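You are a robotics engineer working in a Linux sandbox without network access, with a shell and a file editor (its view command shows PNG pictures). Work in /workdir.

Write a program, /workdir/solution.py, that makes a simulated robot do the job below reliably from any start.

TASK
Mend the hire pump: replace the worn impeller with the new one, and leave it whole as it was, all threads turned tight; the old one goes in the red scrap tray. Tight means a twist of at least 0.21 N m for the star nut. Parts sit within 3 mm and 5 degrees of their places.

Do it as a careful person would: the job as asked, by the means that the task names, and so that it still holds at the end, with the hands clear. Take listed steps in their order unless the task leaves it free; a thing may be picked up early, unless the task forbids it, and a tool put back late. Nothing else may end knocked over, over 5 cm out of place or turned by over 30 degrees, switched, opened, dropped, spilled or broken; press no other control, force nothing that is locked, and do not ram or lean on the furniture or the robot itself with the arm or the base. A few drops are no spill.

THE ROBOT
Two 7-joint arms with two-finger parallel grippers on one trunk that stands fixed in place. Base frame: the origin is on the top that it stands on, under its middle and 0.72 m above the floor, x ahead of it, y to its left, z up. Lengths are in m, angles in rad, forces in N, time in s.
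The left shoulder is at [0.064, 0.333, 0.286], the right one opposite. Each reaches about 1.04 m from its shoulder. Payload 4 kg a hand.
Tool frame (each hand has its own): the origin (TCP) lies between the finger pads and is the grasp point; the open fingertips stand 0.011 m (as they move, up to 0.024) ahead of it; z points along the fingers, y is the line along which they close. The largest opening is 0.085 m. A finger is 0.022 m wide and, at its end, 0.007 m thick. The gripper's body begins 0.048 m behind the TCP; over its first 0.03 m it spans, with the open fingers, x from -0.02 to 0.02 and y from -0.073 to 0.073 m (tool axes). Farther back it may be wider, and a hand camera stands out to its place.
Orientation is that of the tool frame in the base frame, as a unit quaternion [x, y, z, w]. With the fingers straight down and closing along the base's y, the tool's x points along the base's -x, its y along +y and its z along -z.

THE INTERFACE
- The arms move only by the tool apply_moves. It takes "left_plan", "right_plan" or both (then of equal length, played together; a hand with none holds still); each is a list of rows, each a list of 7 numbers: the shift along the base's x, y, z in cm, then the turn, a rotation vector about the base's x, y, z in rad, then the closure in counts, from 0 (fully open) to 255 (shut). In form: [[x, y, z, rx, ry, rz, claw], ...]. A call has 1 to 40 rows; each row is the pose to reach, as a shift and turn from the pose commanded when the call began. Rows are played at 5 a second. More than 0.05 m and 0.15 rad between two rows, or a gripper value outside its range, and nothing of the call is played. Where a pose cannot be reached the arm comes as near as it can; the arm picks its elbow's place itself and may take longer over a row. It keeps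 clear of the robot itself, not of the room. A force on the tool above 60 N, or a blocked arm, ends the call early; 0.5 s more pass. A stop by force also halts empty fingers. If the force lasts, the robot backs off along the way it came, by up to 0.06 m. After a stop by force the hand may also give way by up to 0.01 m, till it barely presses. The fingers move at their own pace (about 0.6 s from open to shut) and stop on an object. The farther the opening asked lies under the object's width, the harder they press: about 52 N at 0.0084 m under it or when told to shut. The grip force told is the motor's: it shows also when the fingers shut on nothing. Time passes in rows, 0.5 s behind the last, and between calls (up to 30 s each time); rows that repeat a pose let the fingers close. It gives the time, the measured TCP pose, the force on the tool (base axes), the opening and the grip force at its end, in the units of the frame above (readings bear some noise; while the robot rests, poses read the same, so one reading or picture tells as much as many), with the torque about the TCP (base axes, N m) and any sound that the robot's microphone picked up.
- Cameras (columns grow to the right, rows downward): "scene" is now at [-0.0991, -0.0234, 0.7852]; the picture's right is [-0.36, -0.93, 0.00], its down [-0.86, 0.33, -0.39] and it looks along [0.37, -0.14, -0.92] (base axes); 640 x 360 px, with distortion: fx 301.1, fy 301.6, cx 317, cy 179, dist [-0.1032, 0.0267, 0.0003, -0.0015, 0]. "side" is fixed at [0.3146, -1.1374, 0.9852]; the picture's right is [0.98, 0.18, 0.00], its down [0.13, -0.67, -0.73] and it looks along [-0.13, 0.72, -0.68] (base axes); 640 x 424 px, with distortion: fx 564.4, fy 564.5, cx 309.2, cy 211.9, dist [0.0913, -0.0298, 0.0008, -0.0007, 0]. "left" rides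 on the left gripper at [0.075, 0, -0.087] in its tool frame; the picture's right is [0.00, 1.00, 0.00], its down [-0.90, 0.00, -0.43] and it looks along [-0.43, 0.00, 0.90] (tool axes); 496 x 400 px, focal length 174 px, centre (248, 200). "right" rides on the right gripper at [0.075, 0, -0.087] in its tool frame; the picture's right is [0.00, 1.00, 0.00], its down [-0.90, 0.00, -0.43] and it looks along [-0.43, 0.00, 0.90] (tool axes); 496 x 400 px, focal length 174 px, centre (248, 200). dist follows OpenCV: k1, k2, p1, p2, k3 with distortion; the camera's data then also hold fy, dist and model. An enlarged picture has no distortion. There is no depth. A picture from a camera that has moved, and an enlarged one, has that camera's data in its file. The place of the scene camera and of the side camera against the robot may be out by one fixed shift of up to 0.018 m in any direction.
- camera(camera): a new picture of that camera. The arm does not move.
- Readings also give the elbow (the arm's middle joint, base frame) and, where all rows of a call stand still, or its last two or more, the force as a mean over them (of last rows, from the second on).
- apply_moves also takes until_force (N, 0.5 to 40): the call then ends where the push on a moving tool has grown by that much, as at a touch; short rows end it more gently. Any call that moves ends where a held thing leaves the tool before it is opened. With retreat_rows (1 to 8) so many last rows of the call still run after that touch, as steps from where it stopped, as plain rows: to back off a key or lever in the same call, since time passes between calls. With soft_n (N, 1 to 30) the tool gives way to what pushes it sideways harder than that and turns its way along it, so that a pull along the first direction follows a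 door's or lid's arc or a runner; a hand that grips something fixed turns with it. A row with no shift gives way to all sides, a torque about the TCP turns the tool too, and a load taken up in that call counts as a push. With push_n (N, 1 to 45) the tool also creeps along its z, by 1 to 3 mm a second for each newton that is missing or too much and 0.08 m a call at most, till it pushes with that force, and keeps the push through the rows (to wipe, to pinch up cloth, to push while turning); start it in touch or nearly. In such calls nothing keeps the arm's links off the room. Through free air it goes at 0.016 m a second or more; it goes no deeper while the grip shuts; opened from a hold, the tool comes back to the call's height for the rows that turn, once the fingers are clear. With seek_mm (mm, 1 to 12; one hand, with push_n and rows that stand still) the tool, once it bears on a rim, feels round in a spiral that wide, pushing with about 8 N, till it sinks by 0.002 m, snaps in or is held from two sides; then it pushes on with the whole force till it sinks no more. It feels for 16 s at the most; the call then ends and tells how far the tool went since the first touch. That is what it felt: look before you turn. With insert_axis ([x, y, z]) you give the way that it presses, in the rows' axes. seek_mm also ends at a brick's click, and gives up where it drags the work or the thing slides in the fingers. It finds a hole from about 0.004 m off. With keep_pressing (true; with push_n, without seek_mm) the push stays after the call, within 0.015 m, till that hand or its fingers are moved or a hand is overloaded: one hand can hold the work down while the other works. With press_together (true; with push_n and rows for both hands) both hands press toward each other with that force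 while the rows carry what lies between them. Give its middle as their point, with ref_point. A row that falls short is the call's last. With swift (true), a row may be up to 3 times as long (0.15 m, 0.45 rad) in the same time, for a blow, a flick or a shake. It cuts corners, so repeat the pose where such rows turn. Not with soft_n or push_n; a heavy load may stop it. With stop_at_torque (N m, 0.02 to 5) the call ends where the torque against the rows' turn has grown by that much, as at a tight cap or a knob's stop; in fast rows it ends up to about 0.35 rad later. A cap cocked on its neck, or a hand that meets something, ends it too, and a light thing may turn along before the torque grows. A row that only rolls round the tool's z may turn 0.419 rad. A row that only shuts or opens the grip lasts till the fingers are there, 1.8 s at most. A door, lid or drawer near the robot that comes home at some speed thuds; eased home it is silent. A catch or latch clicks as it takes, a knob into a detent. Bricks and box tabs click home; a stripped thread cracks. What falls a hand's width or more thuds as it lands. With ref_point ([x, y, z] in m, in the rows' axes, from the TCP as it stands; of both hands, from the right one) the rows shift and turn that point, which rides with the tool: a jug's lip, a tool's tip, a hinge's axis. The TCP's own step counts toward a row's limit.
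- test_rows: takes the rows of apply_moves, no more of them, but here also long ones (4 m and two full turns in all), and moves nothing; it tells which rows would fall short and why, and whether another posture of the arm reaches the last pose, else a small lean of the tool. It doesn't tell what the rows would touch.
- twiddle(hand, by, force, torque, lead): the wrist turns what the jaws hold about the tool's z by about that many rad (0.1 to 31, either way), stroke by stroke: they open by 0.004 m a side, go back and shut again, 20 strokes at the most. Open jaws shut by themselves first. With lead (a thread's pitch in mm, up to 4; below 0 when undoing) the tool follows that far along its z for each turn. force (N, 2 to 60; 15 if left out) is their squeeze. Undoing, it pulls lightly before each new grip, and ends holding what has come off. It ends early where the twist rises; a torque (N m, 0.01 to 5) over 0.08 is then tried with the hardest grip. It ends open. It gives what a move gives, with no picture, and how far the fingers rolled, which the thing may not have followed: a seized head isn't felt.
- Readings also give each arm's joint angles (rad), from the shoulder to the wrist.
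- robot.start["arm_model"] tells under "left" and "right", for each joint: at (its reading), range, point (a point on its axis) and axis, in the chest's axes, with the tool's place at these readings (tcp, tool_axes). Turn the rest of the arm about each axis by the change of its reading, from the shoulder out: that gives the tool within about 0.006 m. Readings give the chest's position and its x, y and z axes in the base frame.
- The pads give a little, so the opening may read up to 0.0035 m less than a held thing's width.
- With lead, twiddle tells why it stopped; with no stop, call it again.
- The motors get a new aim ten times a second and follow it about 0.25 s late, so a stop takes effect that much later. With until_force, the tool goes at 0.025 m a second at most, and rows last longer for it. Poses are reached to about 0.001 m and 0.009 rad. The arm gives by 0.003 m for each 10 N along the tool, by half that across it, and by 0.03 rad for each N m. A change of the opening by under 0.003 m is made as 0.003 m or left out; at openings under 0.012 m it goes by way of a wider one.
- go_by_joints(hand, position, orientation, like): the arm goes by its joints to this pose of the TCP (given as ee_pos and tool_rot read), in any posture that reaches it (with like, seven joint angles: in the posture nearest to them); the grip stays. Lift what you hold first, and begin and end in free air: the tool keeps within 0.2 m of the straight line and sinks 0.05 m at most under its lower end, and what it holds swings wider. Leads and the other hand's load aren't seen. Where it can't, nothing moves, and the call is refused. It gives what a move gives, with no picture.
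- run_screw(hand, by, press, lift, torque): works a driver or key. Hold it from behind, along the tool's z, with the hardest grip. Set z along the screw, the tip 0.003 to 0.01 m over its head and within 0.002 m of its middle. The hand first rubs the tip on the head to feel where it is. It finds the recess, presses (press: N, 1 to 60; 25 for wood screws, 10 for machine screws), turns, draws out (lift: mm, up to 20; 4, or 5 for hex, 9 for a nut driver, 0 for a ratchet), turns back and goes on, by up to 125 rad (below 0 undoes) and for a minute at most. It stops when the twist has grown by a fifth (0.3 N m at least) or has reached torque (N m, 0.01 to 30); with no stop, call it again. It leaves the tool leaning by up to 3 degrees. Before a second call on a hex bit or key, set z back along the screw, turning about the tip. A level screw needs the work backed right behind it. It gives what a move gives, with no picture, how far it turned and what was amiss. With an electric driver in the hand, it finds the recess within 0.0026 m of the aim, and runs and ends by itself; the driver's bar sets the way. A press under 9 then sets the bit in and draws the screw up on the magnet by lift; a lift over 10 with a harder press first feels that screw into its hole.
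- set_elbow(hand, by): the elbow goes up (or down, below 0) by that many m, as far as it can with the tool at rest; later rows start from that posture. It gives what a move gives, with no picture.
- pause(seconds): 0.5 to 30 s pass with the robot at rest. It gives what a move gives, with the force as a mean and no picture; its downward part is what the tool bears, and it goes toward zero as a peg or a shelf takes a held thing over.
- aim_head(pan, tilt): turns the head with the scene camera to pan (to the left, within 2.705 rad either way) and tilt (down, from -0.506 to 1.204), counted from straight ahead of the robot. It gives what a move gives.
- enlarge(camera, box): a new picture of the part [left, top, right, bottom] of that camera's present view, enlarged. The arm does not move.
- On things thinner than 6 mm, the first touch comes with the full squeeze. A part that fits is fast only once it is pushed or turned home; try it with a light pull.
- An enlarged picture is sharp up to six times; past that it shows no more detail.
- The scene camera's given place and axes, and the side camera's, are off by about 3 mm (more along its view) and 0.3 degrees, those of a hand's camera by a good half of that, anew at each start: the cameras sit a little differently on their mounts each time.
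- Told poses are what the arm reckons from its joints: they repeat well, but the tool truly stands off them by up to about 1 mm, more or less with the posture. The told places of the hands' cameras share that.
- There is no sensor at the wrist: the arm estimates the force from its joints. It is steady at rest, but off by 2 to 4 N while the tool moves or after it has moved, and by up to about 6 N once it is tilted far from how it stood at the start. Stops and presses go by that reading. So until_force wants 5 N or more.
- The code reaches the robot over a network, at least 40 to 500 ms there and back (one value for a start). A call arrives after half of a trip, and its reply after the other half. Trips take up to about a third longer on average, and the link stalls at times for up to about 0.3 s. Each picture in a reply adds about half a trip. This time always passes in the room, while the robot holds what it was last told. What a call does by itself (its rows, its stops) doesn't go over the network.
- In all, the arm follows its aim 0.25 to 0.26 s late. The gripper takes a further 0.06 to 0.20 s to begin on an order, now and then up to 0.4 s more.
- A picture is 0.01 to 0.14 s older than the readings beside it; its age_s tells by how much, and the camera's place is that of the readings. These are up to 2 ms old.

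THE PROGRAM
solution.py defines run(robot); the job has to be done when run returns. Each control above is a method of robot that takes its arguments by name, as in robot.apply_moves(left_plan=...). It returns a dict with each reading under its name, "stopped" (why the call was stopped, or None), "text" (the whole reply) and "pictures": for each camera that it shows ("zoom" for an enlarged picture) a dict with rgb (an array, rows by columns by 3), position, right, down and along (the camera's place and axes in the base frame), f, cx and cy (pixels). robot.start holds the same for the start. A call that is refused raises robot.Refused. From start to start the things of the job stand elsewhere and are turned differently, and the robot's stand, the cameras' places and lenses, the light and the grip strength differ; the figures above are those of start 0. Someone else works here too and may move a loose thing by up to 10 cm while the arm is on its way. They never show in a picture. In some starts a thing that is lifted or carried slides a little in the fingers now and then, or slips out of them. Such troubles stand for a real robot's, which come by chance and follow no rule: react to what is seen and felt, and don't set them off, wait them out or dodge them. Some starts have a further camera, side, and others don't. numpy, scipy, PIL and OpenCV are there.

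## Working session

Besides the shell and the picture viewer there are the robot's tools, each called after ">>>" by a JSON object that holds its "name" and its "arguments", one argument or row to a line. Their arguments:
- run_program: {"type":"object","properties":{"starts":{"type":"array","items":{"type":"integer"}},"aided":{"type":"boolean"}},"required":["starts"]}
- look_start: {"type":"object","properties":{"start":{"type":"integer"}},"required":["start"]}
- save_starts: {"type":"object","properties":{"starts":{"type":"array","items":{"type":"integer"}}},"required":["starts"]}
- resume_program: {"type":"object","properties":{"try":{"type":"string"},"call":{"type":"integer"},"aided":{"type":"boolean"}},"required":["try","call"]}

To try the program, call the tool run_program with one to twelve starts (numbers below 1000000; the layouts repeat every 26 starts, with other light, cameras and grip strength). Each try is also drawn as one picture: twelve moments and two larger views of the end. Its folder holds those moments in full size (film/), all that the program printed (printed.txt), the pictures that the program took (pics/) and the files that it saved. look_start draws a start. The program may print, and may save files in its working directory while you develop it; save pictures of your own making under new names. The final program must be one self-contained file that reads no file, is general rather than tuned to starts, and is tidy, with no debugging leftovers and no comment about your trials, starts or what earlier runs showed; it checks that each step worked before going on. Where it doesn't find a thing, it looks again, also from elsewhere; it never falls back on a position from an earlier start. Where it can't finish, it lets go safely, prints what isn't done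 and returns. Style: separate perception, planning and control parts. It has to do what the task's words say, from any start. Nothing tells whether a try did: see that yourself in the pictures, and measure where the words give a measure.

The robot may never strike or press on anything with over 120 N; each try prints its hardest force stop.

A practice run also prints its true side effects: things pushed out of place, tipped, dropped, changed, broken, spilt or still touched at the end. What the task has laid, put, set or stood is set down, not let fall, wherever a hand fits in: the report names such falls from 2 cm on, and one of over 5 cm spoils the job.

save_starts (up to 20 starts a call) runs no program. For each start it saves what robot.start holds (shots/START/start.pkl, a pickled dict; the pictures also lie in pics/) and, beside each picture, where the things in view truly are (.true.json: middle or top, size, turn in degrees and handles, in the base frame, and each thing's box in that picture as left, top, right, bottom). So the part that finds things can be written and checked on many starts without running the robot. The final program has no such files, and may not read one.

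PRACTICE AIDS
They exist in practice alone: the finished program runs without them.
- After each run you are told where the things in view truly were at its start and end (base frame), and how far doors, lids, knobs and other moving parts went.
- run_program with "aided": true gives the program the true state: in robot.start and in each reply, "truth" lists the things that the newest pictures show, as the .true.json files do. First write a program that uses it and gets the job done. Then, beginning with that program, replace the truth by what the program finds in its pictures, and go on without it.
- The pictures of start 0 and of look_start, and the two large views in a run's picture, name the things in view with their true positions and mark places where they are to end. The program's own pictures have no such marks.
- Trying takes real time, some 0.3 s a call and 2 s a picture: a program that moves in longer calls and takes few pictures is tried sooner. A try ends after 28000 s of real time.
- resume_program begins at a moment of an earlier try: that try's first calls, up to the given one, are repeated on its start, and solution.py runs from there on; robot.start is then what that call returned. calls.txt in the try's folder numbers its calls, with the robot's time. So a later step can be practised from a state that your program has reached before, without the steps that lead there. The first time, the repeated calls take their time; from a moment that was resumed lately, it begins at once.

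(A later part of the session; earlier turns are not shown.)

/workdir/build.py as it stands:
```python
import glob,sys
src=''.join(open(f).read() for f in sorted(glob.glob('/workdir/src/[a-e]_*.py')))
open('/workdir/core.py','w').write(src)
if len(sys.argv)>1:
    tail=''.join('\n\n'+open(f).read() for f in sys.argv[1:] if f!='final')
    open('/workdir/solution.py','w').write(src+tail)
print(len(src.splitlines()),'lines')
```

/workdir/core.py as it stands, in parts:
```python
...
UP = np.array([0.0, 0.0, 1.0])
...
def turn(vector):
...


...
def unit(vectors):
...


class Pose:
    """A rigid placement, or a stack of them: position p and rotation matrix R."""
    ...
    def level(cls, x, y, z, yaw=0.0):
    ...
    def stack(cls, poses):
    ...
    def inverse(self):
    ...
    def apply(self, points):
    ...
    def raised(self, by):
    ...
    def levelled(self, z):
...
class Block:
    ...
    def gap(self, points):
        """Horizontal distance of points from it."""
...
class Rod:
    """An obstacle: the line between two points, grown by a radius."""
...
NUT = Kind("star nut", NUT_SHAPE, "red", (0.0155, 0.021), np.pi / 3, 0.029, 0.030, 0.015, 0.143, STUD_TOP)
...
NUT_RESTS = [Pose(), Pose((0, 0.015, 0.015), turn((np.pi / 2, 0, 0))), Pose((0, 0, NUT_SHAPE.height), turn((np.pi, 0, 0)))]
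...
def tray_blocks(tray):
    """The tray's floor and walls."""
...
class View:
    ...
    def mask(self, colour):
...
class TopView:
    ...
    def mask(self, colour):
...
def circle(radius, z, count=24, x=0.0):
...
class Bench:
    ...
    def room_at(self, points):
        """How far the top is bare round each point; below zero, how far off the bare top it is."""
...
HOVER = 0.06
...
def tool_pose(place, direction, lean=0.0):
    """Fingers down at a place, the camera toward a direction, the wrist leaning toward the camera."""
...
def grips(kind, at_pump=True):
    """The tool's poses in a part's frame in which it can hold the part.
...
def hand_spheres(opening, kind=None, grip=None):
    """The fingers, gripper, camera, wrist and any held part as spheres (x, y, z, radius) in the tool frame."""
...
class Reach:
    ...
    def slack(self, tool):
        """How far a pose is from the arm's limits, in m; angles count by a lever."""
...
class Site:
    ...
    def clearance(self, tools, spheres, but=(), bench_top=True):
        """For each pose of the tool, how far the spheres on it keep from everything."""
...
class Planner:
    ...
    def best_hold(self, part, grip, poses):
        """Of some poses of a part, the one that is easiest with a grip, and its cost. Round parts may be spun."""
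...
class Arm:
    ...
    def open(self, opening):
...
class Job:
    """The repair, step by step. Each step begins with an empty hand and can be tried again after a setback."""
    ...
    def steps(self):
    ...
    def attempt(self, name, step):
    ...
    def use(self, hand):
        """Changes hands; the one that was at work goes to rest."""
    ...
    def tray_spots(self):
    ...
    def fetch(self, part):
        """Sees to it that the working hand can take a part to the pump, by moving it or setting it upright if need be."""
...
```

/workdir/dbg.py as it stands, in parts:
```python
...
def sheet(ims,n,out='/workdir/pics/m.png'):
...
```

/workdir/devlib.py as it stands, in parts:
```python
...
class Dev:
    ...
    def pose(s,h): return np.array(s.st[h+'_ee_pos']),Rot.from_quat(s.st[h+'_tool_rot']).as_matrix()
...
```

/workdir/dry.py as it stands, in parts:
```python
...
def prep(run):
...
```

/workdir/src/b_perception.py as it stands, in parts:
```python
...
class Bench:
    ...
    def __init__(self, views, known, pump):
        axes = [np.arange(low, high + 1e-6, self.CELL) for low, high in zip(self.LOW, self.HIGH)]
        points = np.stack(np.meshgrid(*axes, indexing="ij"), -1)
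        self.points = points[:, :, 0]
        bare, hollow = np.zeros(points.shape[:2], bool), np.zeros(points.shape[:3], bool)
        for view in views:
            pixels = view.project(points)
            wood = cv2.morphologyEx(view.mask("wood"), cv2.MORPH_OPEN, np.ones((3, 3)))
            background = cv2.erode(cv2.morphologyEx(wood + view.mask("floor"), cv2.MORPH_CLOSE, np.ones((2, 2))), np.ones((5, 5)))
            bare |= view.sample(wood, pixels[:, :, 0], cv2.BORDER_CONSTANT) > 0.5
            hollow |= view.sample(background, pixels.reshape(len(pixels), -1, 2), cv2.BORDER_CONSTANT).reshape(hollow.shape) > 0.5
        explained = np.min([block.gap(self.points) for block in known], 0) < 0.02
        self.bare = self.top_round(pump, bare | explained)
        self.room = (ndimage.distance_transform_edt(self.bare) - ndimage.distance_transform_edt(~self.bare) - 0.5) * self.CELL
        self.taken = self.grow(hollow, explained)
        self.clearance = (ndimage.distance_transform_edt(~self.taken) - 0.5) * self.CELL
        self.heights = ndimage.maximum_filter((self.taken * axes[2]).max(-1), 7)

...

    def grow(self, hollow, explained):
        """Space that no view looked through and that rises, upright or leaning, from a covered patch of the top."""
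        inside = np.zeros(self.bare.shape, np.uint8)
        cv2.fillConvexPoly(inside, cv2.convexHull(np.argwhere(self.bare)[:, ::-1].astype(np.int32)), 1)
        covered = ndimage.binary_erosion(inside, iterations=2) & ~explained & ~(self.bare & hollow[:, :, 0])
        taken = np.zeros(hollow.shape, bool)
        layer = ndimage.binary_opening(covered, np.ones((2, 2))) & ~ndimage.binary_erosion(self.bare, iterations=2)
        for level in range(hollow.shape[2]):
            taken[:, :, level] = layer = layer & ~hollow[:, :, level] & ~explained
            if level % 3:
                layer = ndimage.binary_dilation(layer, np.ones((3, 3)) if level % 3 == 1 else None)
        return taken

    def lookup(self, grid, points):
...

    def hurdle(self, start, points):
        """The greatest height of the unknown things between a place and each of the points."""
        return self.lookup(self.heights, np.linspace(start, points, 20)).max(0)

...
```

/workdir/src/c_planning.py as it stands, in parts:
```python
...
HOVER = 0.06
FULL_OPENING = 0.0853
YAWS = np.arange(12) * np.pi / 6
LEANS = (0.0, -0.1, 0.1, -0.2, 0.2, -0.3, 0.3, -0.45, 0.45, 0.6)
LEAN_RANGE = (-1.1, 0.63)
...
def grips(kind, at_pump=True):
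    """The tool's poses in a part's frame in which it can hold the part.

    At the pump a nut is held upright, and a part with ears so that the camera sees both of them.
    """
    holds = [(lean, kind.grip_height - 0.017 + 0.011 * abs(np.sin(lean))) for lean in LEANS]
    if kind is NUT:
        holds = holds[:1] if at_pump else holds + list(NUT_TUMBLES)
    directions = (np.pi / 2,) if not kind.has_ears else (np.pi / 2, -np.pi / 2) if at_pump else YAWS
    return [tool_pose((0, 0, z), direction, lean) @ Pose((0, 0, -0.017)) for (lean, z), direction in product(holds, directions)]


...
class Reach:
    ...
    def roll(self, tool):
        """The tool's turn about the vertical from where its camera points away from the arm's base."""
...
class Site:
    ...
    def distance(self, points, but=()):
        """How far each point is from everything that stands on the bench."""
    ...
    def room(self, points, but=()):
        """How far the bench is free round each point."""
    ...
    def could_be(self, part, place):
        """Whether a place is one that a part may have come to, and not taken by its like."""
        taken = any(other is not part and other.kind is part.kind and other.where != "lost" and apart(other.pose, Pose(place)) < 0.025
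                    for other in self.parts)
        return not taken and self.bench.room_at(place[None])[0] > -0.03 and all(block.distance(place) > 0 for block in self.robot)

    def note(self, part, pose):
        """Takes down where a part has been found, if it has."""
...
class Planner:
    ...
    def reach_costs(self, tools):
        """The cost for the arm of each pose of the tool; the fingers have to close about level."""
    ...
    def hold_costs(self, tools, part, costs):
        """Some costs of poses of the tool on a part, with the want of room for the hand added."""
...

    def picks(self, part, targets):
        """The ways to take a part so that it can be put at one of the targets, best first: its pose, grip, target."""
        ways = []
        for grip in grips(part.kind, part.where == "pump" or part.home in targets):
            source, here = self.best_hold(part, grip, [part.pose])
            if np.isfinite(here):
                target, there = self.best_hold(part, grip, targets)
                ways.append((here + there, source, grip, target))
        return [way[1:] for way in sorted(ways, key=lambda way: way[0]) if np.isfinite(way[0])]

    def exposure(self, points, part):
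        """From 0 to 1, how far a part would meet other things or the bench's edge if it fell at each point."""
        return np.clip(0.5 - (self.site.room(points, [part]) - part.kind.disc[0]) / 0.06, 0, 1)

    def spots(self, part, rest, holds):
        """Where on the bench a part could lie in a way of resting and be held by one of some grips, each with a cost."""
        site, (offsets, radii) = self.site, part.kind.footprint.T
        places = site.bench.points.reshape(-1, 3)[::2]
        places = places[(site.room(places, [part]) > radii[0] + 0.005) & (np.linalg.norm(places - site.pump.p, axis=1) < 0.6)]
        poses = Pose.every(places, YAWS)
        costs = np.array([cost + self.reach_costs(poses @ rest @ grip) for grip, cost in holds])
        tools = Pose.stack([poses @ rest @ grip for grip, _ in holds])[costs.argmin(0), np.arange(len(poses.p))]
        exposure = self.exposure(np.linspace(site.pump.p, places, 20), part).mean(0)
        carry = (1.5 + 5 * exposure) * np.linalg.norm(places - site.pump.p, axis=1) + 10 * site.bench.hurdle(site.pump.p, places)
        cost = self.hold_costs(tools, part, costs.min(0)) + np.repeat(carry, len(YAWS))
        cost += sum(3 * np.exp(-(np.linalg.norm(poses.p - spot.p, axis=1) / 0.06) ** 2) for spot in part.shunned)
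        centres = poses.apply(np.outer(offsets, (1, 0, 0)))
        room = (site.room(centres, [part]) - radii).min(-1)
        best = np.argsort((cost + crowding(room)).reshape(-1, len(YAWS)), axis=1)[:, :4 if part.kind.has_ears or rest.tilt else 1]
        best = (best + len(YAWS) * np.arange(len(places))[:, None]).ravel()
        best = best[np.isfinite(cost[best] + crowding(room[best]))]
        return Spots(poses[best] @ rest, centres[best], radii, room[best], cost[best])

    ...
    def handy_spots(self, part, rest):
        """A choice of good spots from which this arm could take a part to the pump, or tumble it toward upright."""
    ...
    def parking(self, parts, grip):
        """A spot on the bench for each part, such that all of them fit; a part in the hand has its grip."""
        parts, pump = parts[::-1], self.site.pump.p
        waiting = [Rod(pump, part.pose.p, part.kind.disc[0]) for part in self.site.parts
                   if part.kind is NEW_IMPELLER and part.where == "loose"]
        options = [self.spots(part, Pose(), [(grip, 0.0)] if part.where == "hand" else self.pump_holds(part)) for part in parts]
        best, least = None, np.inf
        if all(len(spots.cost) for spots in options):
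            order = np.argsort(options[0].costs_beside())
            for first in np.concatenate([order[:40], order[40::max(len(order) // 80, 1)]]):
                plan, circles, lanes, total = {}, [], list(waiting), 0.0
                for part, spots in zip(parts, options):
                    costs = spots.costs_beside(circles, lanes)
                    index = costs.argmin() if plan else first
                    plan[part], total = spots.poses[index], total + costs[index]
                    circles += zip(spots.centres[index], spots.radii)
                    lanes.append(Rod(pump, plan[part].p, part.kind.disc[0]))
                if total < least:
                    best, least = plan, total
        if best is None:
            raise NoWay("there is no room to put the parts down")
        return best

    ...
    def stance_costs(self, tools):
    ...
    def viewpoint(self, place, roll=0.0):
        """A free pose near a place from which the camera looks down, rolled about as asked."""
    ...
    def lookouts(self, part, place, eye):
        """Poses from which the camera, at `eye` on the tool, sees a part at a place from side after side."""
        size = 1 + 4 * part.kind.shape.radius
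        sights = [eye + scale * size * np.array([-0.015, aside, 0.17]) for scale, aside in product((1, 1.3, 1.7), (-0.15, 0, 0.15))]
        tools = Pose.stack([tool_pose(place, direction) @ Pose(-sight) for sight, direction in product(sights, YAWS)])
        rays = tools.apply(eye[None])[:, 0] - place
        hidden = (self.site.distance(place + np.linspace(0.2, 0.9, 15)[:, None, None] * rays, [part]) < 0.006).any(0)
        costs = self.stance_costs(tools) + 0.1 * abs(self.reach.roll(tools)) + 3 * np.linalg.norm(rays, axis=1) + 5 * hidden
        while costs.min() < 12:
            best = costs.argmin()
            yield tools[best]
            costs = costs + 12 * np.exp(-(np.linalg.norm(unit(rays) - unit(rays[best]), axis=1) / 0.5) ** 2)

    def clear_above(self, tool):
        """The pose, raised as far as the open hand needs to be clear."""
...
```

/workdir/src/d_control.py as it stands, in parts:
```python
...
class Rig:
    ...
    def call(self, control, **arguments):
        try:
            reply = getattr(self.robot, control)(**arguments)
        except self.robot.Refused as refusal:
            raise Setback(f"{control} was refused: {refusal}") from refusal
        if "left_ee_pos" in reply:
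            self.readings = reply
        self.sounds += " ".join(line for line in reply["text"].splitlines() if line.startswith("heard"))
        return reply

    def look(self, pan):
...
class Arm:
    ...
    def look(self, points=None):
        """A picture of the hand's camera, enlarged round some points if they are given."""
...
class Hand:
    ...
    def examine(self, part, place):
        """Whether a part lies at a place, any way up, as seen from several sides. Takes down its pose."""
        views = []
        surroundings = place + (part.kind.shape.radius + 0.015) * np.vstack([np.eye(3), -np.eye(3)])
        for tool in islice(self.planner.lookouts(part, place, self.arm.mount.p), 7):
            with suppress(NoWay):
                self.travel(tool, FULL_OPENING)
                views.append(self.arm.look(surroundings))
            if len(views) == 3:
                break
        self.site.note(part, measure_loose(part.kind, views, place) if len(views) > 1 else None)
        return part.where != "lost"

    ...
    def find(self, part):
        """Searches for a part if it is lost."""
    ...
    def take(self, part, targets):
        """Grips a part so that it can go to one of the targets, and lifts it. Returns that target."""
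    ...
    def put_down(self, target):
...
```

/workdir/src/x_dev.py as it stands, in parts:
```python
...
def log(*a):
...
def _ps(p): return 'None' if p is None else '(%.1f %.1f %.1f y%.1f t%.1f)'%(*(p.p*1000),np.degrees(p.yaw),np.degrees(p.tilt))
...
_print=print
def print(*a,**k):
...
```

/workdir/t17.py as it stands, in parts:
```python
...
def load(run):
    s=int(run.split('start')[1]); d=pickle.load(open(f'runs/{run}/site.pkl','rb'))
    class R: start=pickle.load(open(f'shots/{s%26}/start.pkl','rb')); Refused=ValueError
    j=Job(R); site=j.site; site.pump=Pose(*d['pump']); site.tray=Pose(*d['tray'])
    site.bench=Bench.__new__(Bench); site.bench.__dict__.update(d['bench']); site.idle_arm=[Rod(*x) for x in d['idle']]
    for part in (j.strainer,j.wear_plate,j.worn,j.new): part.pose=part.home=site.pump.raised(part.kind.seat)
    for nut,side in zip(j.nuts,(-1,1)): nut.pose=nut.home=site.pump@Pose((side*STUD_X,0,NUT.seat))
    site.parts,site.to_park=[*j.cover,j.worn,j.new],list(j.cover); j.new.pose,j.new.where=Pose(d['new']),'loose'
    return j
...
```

View /workdir/pics/m.png

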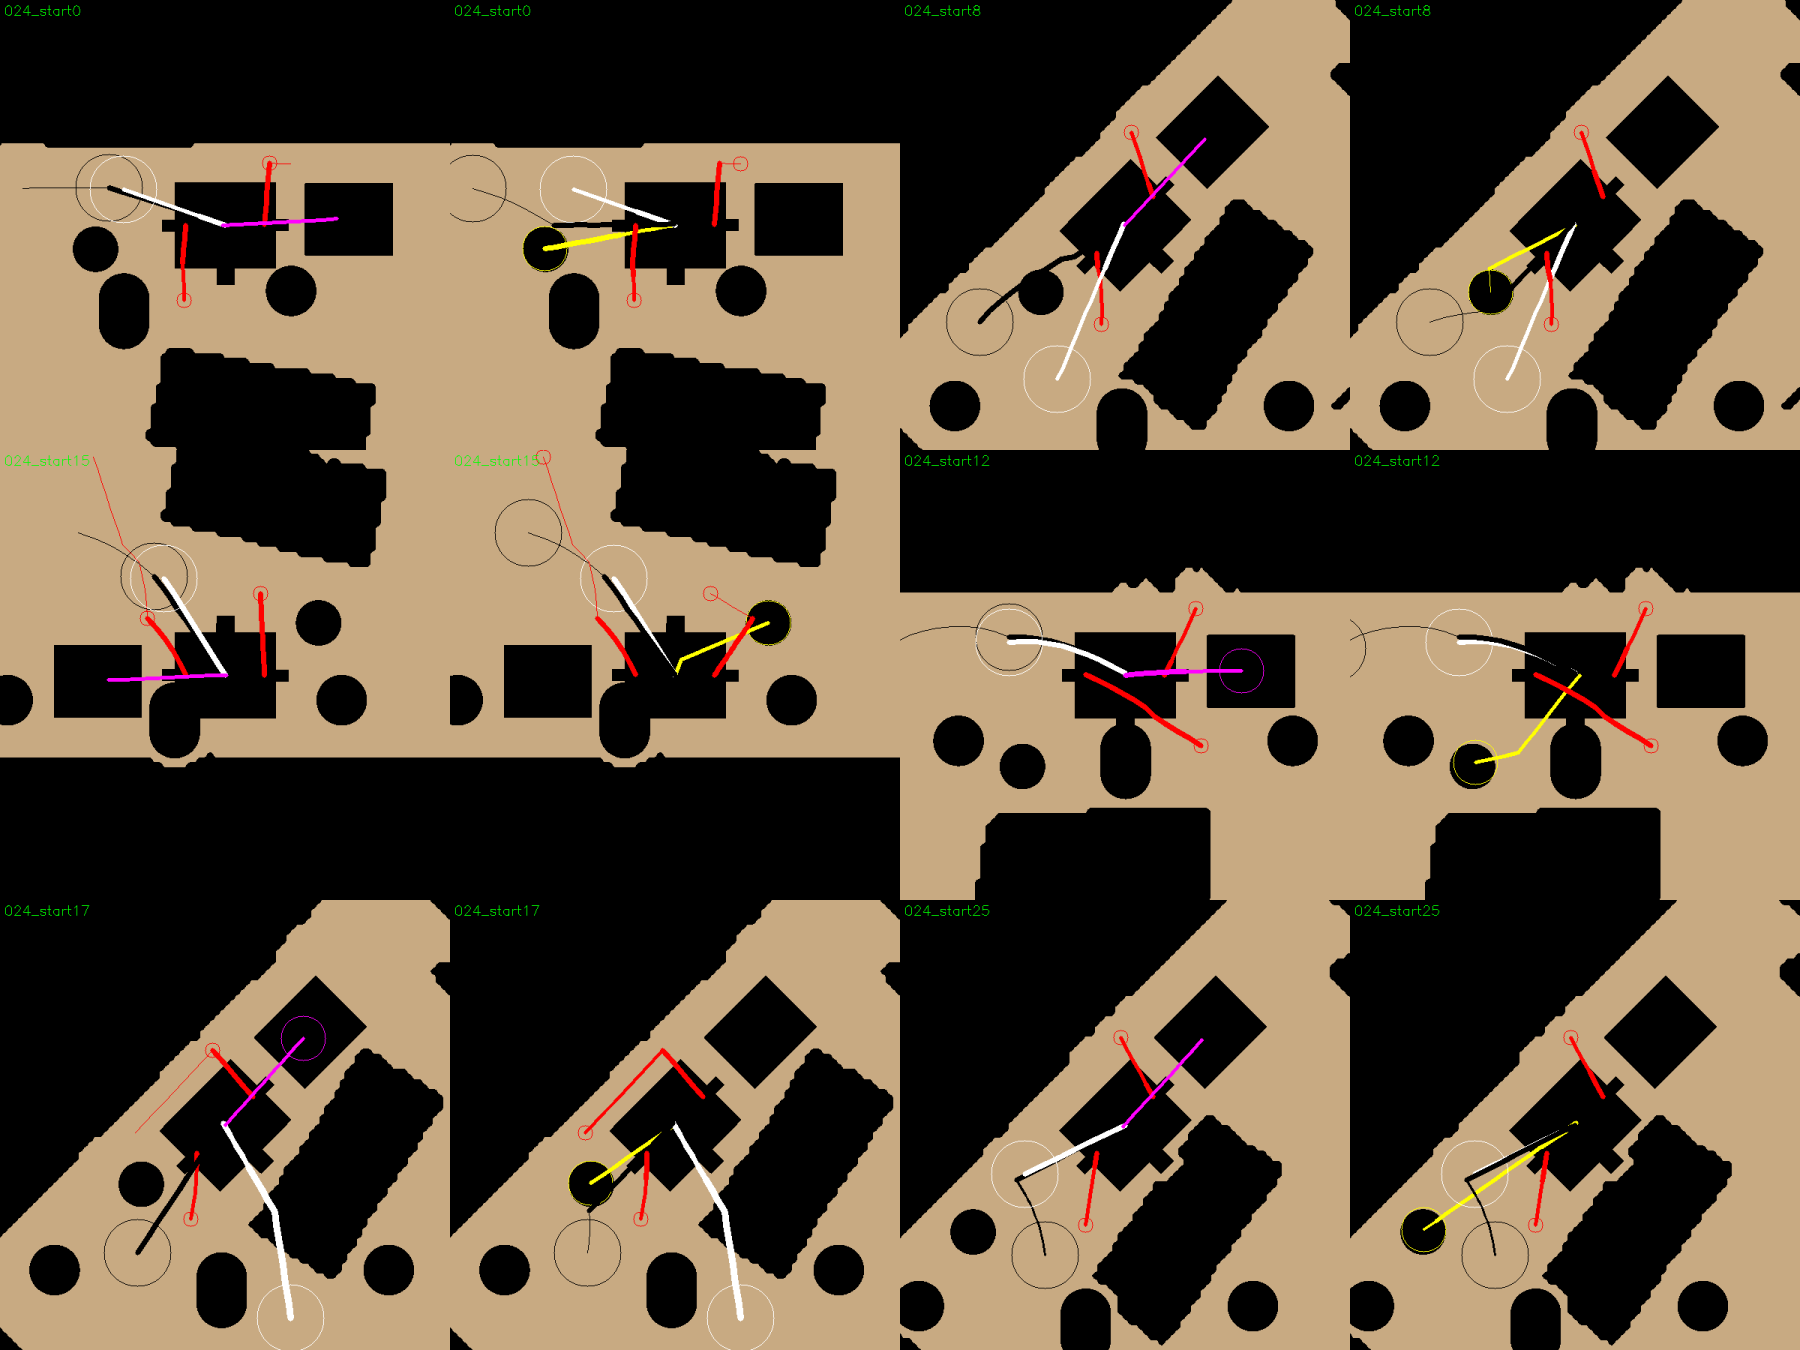

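```bash
cd /workdir && python3 - <<'E'
p='src/b_perception.py'; s=open(p).read()
s=s.replace('''        self.taken = self.grow(hollow, explained)
''','''        self.inland = self.depth_in_hull(self.bare)
        self.taken = self.grow(hollow, explained)
''')
s=s.replace('''    def grow(self, hollow, explained):
        """Space that no view looked through and that rises, upright or leaning, from a covered patch of the top."""
        inside = np.zeros(self.bare.shape, np.uint8)
        cv2.fillConvexPoly(inside, cv2.convexHull(np.argwhere(self.bare)[:, ::-1].astype(np.int32)), 1)
        covered = ndimage.binary_erosion(inside, iterations=2) & ~explained & ~(self.bare & hollow[:, :, 0])
''','''    def depth_in_hull(self, area):
        """How far each cell lies inside the convex hull of an area."""
        hull = cv2.fillConvexPoly(np.zeros(area.shape, np.uint8), cv2.convexHull(np.argwhere(area)[:, ::-1].astype(np.int32)), 1)
        return ndimage.distance_transform_edt(hull) * self.CELL

    def grow(self, hollow, explained):
        """Space that no view looked through and that rises, upright or leaning, from a covered patch of the top."""
        covered = (self.inland > 2.1 * self.CELL) & ~explained & ~(self.bare & hollow[:, :, 0])
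''')
s=s.replace('''    def hurdle(self, start, points):''','''    def brink(self, points):
        """From 0 to 1, how close each point is to the bench's edge."""
        return np.clip(1 - self.lookup(self.inland, points) / 0.2, 0, 1)

    def hurdle(self, start, points):''')
open(p,'w').write(s)
p='src/c_planning.py'; s=open(p).read()
s=s.replace('''        """From 0 to 1, how far a part would meet other things or the bench's edge if it fell at each point."""
        return np.clip(0.5 - (self.site.room(points, [part]) - part.kind.disc[0]) / 0.06, 0, 1)
''','''        """The harm if a part fell at each point: it may strike other things, and a nut may roll off the bench."""
        strike = np.clip(0.5 - (self.site.room(points, [part]) - part.kind.disc[0]) / 0.06, 0, 1)
        return strike + 3 * self.site.bench.brink(points) * (part.kind is NUT)
''')
s=s.replace('''        exposure = self.exposure(np.linspace(site.pump.p, places, 20), part).mean(0)
        carry = (1.5 + 5 * exposure) * np.linalg.norm(places - site.pump.p, axis=1) + 10 * site.bench.hurdle(site.pump.p, places)
''','''        home = part.home.levelled(0).p
        exposure = self.exposure(np.linspace(home, places, 20), part).mean(0)
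        carry = (1.5 + 5 * exposure) * np.linalg.norm(places - home, axis=1) + 10 * site.bench.hurdle(home, places)
''')
s=s.replace("lanes.append(Rod(pump, plan[part].p, part.kind.disc[0]))","lanes.append(Rod(part.home.levelled(0).p, plan[part].p, part.kind.disc[0]))")
open(p,'w').write(s)
s=open('t17.py').read()
s=s.replace("site.idle_arm=[Rod","site.bench.inland=site.bench.depth_in_hull(site.bench.bare); site.idle_arm=[Rod")
open('t17.py','w').write(s)
E
python3 build.py; python3 t20.py 024_start0 024_start8 024_start15 024_start12 024_start17 024_start25; python3 - <<'E'
import cv2
im=cv2.imread('/workdir/pics/m.png'); cv2.imwrite('/workdir/pics/m.png',cv2.resize(im,None,fx=.7,fy=.7,interpolation=cv2.INTER_AREA))
E
```

```text
1895 lines
024_start8 10 1173 []
024_start0 10 1253 []
024_start12 10 1256 []
024_start15 11 1299 []
024_start25 11 1291 []
024_start17 16 1204 []
```

View /workdir/pics/m.png

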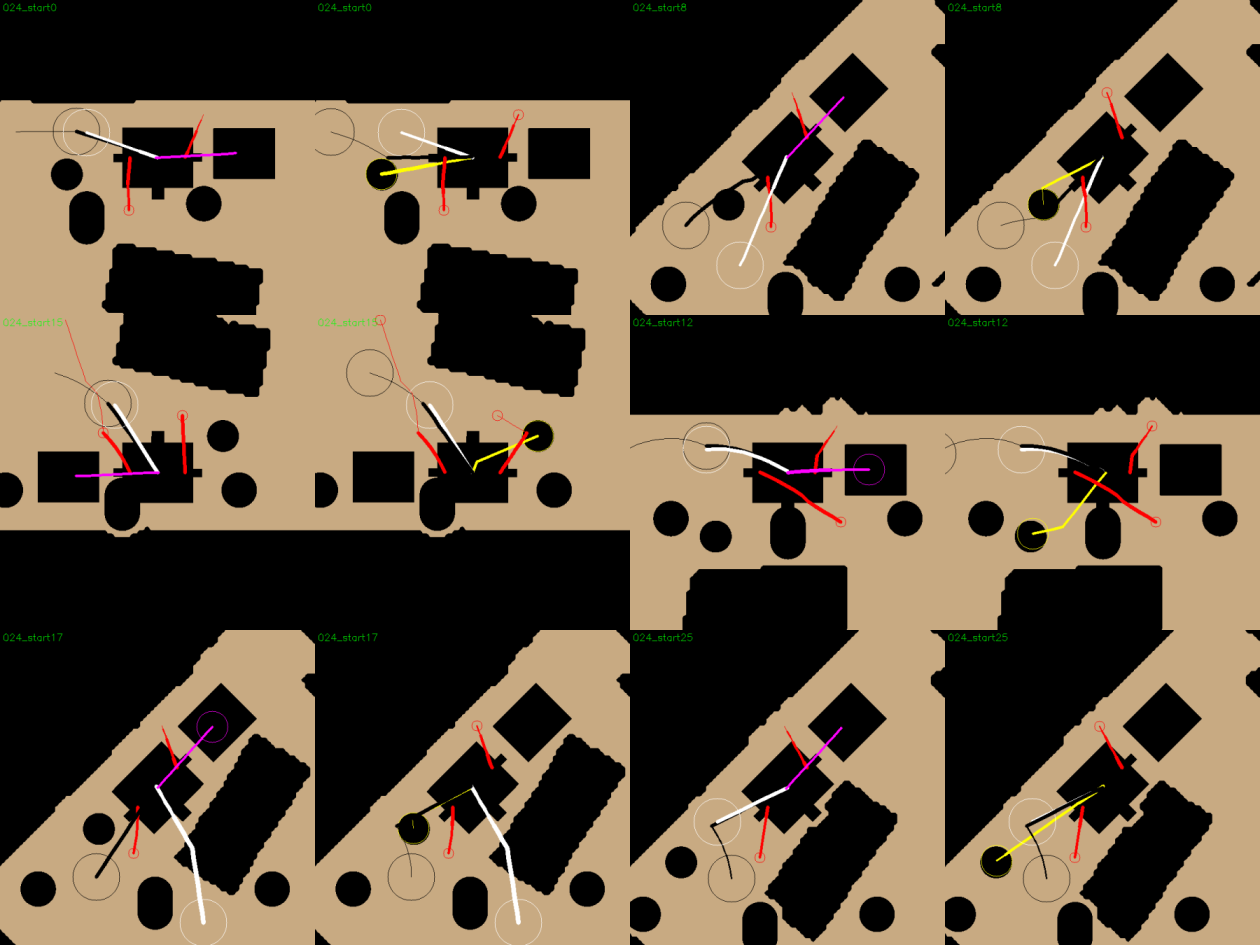

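```bash
cd /workdir && python3 - <<'E'
p='src/c_planning.py'; s=open(p).read()
s=s.replace('''        exposure = self.exposure(np.linspace(home, places, 20), part).mean(0)
        carry = (1.5 + 5 * exposure) * np.linalg.norm(places - home, axis=1) + 10 * site.bench.hurdle(home, places)
''','''        exposure = self.exposure(np.linspace(home, places, 20), part)
        carry = (1.5 + 5 * exposure.mean(0)) * np.linalg.norm(places - home, axis=1) + 0.4 * exposure[-1]
        carry += 10 * site.bench.hurdle(home, places)
''')
open(p,'w').write(s)
E
python3 build.py; cat > t21.py <<'E'
"""can a fallen nut be seen and brought back? random places round the pump"""
from dry import *
def one(run):
    rng=np.random.default_rng(1); res=[]
    j=prep(run); site=j.site; core.print=lambda *a:None
    for name,step in j.steps()[2:6]: j.attempt(name,step)
    keep=[(p,p.pose,p.where) for p in site.parts]; nut=j.nuts[0]; st=j.hand.planner.viewpoint(site.pump.p+0.3*UP)
    late=[(p,p.home,'pump') for p in (j.strainer,j.wear_plate,j.new)]+[(j.worn,j.tray_spots()[0],'loose')]
    while len(res)<N:
        for p,a,b in keep+late: p.pose,p.where,p.shunned=a,b,[]
        q=site.pump.p+np.array([*rng.normal(0,0.16,2),0])
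        if site.room(q[None],[nut])[0]<0.012: continue
        rest=NUT_RESTS[1 if rng.random()<0.7 else 2]
        site.note(nut,Pose.level(*q,rng.uniform(0,6.3))@rest)
        j.use(j.worker); h=j.hand; h.part=None; h.arm.held_width=0; h.arm._t=h.arm.aim=st
        place=nut.pose.apply([0,0,NUT.middle]); seen=0
        for t in islice(h.planner.lookouts(nut,place,h.arm.mount.p),3):
            ray=t.apply(h.arm.mount.p)-place
            seen+=not (site.distance(place+np.linspace(0.1,0.9,40)[:,None]*ray,[nut])<0.0).any()
        n=[0]; pd=H.put_down
        def cnt(s,t): n[0]+=1; return pd(s,t)
        H.put_down=cnt
        try: j.fetch(nut); ok=1
        except Setback as e: ok=0
        H.put_down=pd
        res.append((q[0],q[1],rest.tilt>2,seen,ok,n[0]))
    res=np.array(res,float); print(run,'seen>=2 %.2f ok %.2f both %.2f'%((res[:,3]>=2).mean(),res[:,4].mean(),((res[:,3]>=2)*res[:,4]).mean()),'steps',np.bincount(res[:,5].astype(int)),flush=True)
    c=site.pump.p; K=5; px=lambda q:(int(225-(q[1]-c[1])*100*K),int(225-(q[0]-c[0])*100*K))
    yy,xx=np.mgrid[:450,:450]; P=np.stack([c[0]+(225-yy)/K/100,c[1]+(225-xx)/K/100,0*xx],-1)
    im=np.zeros((450,450,3),np.uint8); im[site.room(P,[nut])>0]=(200,170,130)
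    for x,y,inv,seen,ok,n in res:
        cv2.circle(im,px((x,y)),7,(0,160,0) if ok else (255,0,0),-1 if seen>=2 else 2)
        if inv: cv2.circle(im,px((x,y)),2,(255,255,255),-1)
    return im
N=30
if __name__=='__main__':
    from multiprocessing import Pool
    sheet(Pool(2).map(one,sys.argv[1:]),4)
E
time python3 t21.py 024_start0 024_start8 024_start15 024_start12
```

```text
1896 lines
024_start0 seen>=2 0.83 ok 0.40 both 0.40 steps [18  4  8]
024_start8 seen>=2 0.93 ok 0.53 both 0.53 steps [14  3 12  1]
024_start15 seen>=2 0.90 ok 0.47 both 0.43 steps [16  1 13]
024_start12 seen>=2 0.90 ok 0.50 both 0.50 steps [14  4  8  3  0  1]
real	2m3.864s
user	3m59.664s
sys	0m4.793s
```

View /workdir/pics/m.png

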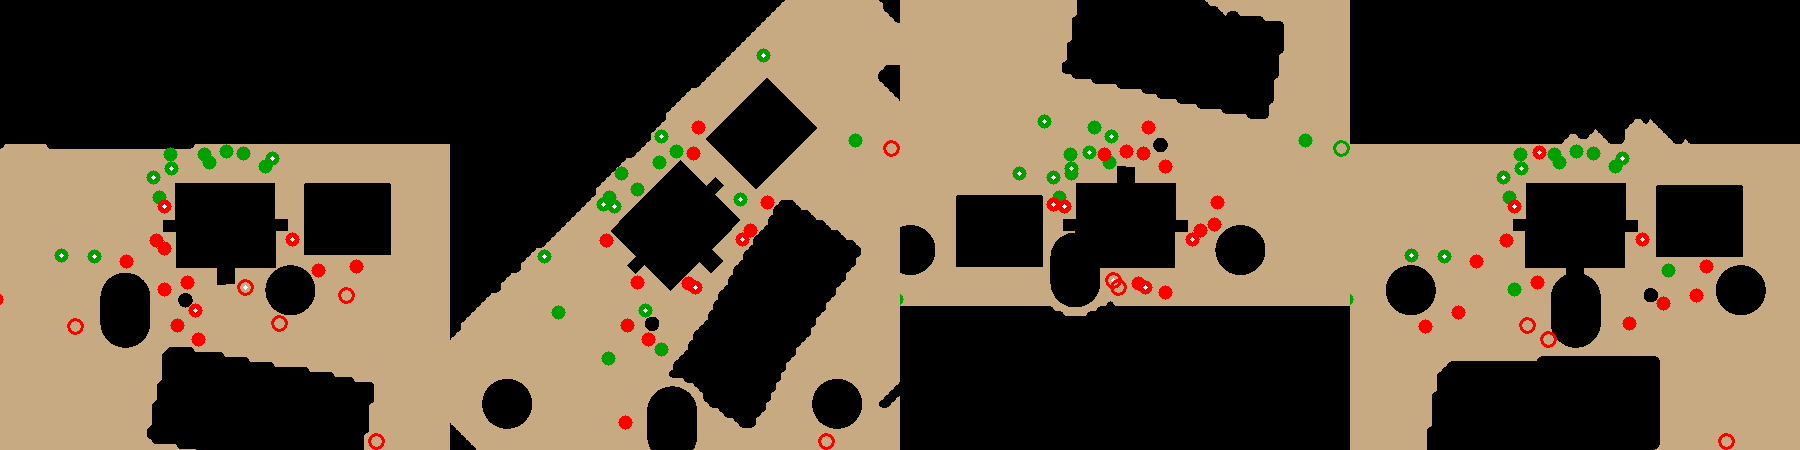

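```bash
cd /workdir && cat > t22.py <<'E'
from dry import *
def one(run):
    rng=np.random.default_rng(1); res=[]
    j=prep(run); site=j.site; core.print=lambda *a:None
    for name,step in j.steps()[2:6]: j.attempt(name,step)
    nut=j.nuts[0]
    for p,a,b in [(p,p.home,'pump') for p in (j.strainer,j.wear_plate,j.new)]+[(j.worn,j.tray_spots()[0],'loose')]: p.pose,p.where=a,b
    while len(res)<100:
        q=site.pump.p+np.array([*rng.normal(0,0.16,2),0])
        if site.room(q[None],[nut])[0]<0.012: continue
        rest=NUT_RESTS[1 if rng.random()<0.7 else 2]
        site.note(nut,Pose.level(*q,rng.uniform(0,6.3))@rest); P=j.hand.planner; c=nut.pose.apply([0,0,.015]); c[2]=0.014
        G=grips(NUT,False); ok=lambda G:any(np.isfinite(P.best_hold(nut,g,[nut.pose])[1]) for g in G)
        side=[tool_pose((0,0,0.013),np.pi/2,np.pi/2)@Pose((0,0,-0.017))@Pose.level(0,0,0,a) for a in np.arange(1,4)*np.pi/4]
        side+=[g@Pose.level(0,0,0,np.pi) for g in side]
        def free(leans,sides=(0,),op=0.05):
            T=Pose.stack([tool_pose(c,h,l)@Pose(R=turn((s,0,0)))@Pose((0,0,-0.017)) for h in np.arange(24)*np.pi/12 for l in leans for s in sides])
            sl=np.minimum(P.reach.slack(T),P.reach.slack(T.raised(HOVER)))>0
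            cl=np.minimum(*[site.clearance(T.raised(r),hand_spheres(op),[nut],False) for r in (0,HOVER)])
            return (sl&(cl>0.005)).any(), sl.any()
        res.append((ok(G),ok(G+side[1::3]),ok(G+side),free([0])[0],free([0,.3,-.3,.55,-.6])[0],free([0,.3,-.3,.55,-.6],(0,-.25,.25))[0],free([0,.3,-.3,.55,-.6],(0,-.25,.25),0.04)[0],free([0,.3,-.3,.55,-.6])[1]))
    print(run,np.mean(res,0).round(2),flush=True)
if __name__=='__main__':
    from multiprocessing import Pool
    print('now +axial +oblique | any heading, +lean, +side lean, narrow, in reach')
    Pool(2).map(one,sys.argv[1:])
E
time python3 t22.py 024_start0 024_start8 024_start15 024_start12
```

```text
now +axial +oblique | any heading, +lean, +side lean, narrow, in reach
024_start0 [0.49 0.53 0.53 0.4  0.55 0.64 0.63 0.98]
024_start8 [0.55 0.64 0.71 0.54 0.75 0.79 0.79 0.98]
024_start12 [0.53 0.61 0.66 0.38 0.72 0.79 0.81 0.95]
024_start15 [0.42 0.55 0.59 0.43 0.66 0.74 0.75 0.98]
real	0m32.560s
user	1m2.938s
sys	0m0.419s
```

```bash
cd /workdir && cat src/x_resume.py src/x_t.py; for s in 17 12 15; do grep -B3 "===== screw a star" runs/024_start$s/log.txt | grep "^#" | cut -c1-60 | head -1;  grep "< sight" runs/024_start$s/log.txt | head -2; done
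```

```text
def _resumed(robot,run_name):
    s=int(run_name.split('start')[1]); d=pickle.load(open(f'/workdir/runs/{run_name}/site.pkl','rb'))
    class R: start=pickle.load(open(f'/workdir/shots/{s%26}/start.pkl','rb')); Refused=robot.Refused
    j=Job(R); j.rig.robot=robot; site=j.site; site.pump=Pose(*d['pump']); site.tray=Pose(*d['tray'])
    j.rig.call('pause',seconds=0.5)
    for h in (j.worker,j.helper): h.arm.aim=h.arm.tool; h.arm.asked_opening=h.arm.opening
    j.hand.arm.correction=d['corr']
    site.bench=Bench.__new__(Bench); site.bench.__dict__.update(d['bench']); site.idle_arm=[Rod(*x) for x in d['idle']]
    for part in (j.strainer,j.wear_plate,j.worn,j.new): part.pose=part.home=site.pump.raised(part.kind.seat)
    for nut,side in zip(j.nuts,(-1,1)): nut.pose=nut.home=site.pump@Pose((side*STUD_X,0,NUT.seat))
    site.parts,site.to_park=[*j.cover,j.worn,j.new],list(j.cover); j.new.pose,j.new.where=Pose(d['new']),'loose'
    return j
def run(robot):
    j=_resumed(robot,'022_start12')
    for p,xy in zip(j.cover,((.281,.18),(.051,-.171),(-.14,.5))): p.pose,p.where=Pose((*xy,0)),'loose'; j.site.to_park.remove(p)
    j.hand.recover(None)
    j.attempt('wear plate',partial(j.strip,j.wear_plate))
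    j.attempt('scrap',j.scrap)
#496 l t849 1r [0.0 0.0 0.0] 0.00 123  -> [400.7 -62.7 172.5
  < sight ('(179.1 60.4 0.0 y-150.4 t0.0)', 'loose')
  < sight ('(159.1 -0.9 0.0 y-29.0 t0.0)', 'loose')
#482 l t732 1r [0.0 0.0 0.0] 0.00 123  -> [189.7 -77.1 171.9
  < sight ('(50.3 -170.3 0.0 y106.5 t0.0)', 'loose')
  < sight ('(269.1 510.3 0.0 y-65.0 t0.0)', 'loose')
#430 enlarge [150, 101, 345, 257]
  < sight ('(279.2 -19.9 0.0 y-76.8 t0.0)', 'loose')
  < sight ('(249.2 70.0 0.0 y-137.7 t0.0)', 'loose')
```

```bash
cd /workdir && python3 - <<'E'
p='src/c_planning.py'; s=open(p).read()
s=s.replace('''    def picks(self, part, targets):
        """The ways to take a part so that it can be put at one of the targets, best first: its pose, grip, target."""
        ways = []
        for grip in grips(part.kind, part.where == "pump" or part.home in targets):
''','''    def snatches(self, nut):
        """The easiest few grips on a nut from any side, for one that lies where no proper grip will do."""
        middle = nut.pose.apply((NUT.middle - 0.002) * UP)
        tools = Pose.stack([tool_pose(middle, direction, lean) @ Pose(R=turn((aside, 0, 0))) @ Pose((0, 0, -PAD_REACH))
                            for direction, lean, aside in product(YAWS, (0, -0.3, 0.3, -0.6, 0.55), (0, -0.24, 0.24))])
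        return [nut.pose.inverse() @ tools[index] for index in self.hold_costs(tools, nut, self.reach_costs(tools)).argsort()[:4]]

    def picks(self, part, targets):
        """The ways to take a part so that it can be put at one of the targets, best first: its pose, grip, target."""
        ways, holds = [], grips(part.kind, part.where == "pump" or part.home in targets)
        if part.kind is NUT and part.shunned and abs(targets[0].tilt - part.pose.tilt) < 0.4 and part.home not in targets:
            holds += self.snatches(part)
        for grip in holds:
''')
s=s.replace("FULL_OPENING = 0.0853\n","FULL_OPENING = 0.0853\nPAD_REACH = 0.017  # from the TCP to where the shut fingers' tips bear\n")
s=s.replace("holds = [(lean, kind.grip_height - 0.017 + 0.011","holds = [(lean, kind.grip_height - PAD_REACH + 0.011")
s=s.replace("direction, lean) @ Pose((0, 0, -0.017)) for (lean, z)","direction, lean) @ Pose((0, 0, -PAD_REACH)) for (lean, z)")
s=s.replace('''        sights = [eye + scale * size * np.array([-0.015, aside, 0.17]) for scale, aside in product((1, 1.3, 1.7), (-0.15, 0, 0.15))]
''','''        sights = [eye + scale * size * np.array([ahead, aside, 0.17])
                  for scale, ahead, aside in product((1, 1.3, 1.7), (-0.015, 0.03), (-0.15, -0.07, 0, 0.07, 0.15))]
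''')
s=s.replace('''        hidden = (self.site.distance(place + np.linspace(0.2, 0.9, 15)[:, None, None] * rays, [part]) < 0.006).any(0)
        costs = self.stance_costs(tools) + 0.1 * abs(self.reach.roll(tools)) + 3 * np.linalg.norm(rays, axis=1) + 5 * hidden
''','''        gaps = self.site.distance(place + np.linspace(0.15, 0.9, 20)[:, None, None] * rays, [part]).min(0)
        costs = self.stance_costs(tools) + 0.1 * abs(self.reach.roll(tools)) + 3 * np.linalg.norm(rays, axis=1)
        costs += 250 * np.clip(0.015 - gaps, 0, 0.03) + 4 * abs(unit(rays)[:, 2] - 0.75) * (part.kind is NUT)
''')
s=s.replace("/ 0.5) ** 2)\n\n    def clear_above","/ 0.45) ** 2)\n\n    def clear_above")
open(p,'w').write(s)
p='src/d_control.py'; s=open(p).read()
s=s.replace('''                views.append(self.arm.look(surroundings))
            if len(views) == 3:''','''                view = self.arm.look(surroundings)
                if view.mask(part.kind.colour).mean() > 0.01:
                    views.append(view)
            if len(views) == 3:''')
open(p,'w').write(s)
p='src/c_planning.py'; s=open(p).read()
s=s.replace('''        return not taken and self.bench.room_at(place[None])[0] > -0.03 and all(block.distance(place) > 0 for block in self.robot)
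''','''        solid = self.robot + tray_blocks(self.tray)[1:] if self.tray else self.robot
        return not taken and self.bench.room_at(place[None])[0] > -0.03 and all(block.gap(place) > 0.008 for block in solid)
''')
open(p,'w').write(s)
E
cat > src/x_t.py <<'E'
def run(robot):
    j=Job(robot); rng=np.random.default_rng(int(robot.start['left_ee_pos'][0]*1e4))
    try:
        for name,step in j.steps()[:4]: j.attempt(name,step)
        j.site.to_park=[]
        for nut,tilts in zip(j.nuts,([1],[1,2])):
            for k in tilts:
                def tip():
                    j.hand.find(nut)
                    if abs(nut.pose.tilt-NUT_RESTS[k].tilt)<0.5: return
                    spots=j.hand.planner.handy_spots(nut,NUT_RESTS[k]); rng.shuffle(spots)
                    j.hand.put_down(j.hand.take(nut,spots[:25]))
                j.attempt('lay nut %d'%k,tip)
            log('LAID',_ps(nut.pose)); nut.where='lost'; nut.pose=Pose(nut.pose.p+(*rng.normal(0,0.05,2),0.1))
        for nut in j.nuts: j.attempt('screw',partial(j.screw_on,nut))
    except Exception: log(traceback.format_exc()); _print(traceback.format_exc()[-500:])
E
python3 build.py src/x_dev.py src/x_t.py; sed -i 's/^N=30/N=40/' t21.py; time python3 t21.py 024_start0 024_start8 024_start15 024_start12
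```

```text
1911 lines
024_start0 seen>=2 0.97 ok 0.57 both 0.57 steps [16  4 18  1  0  1]
024_start8 seen>=2 0.97 ok 0.82 both 0.82 steps [ 7  2 30  1]
024_start15 seen>=2 0.97 ok 0.68 both 0.65 steps [13  1 24  2]
024_start12 seen>=2 0.97 ok 0.72 both 0.72 steps [ 8  7 19  3  0  3]
real	3m39.645s
user	7m6.326s
sys	0m7.679s
```

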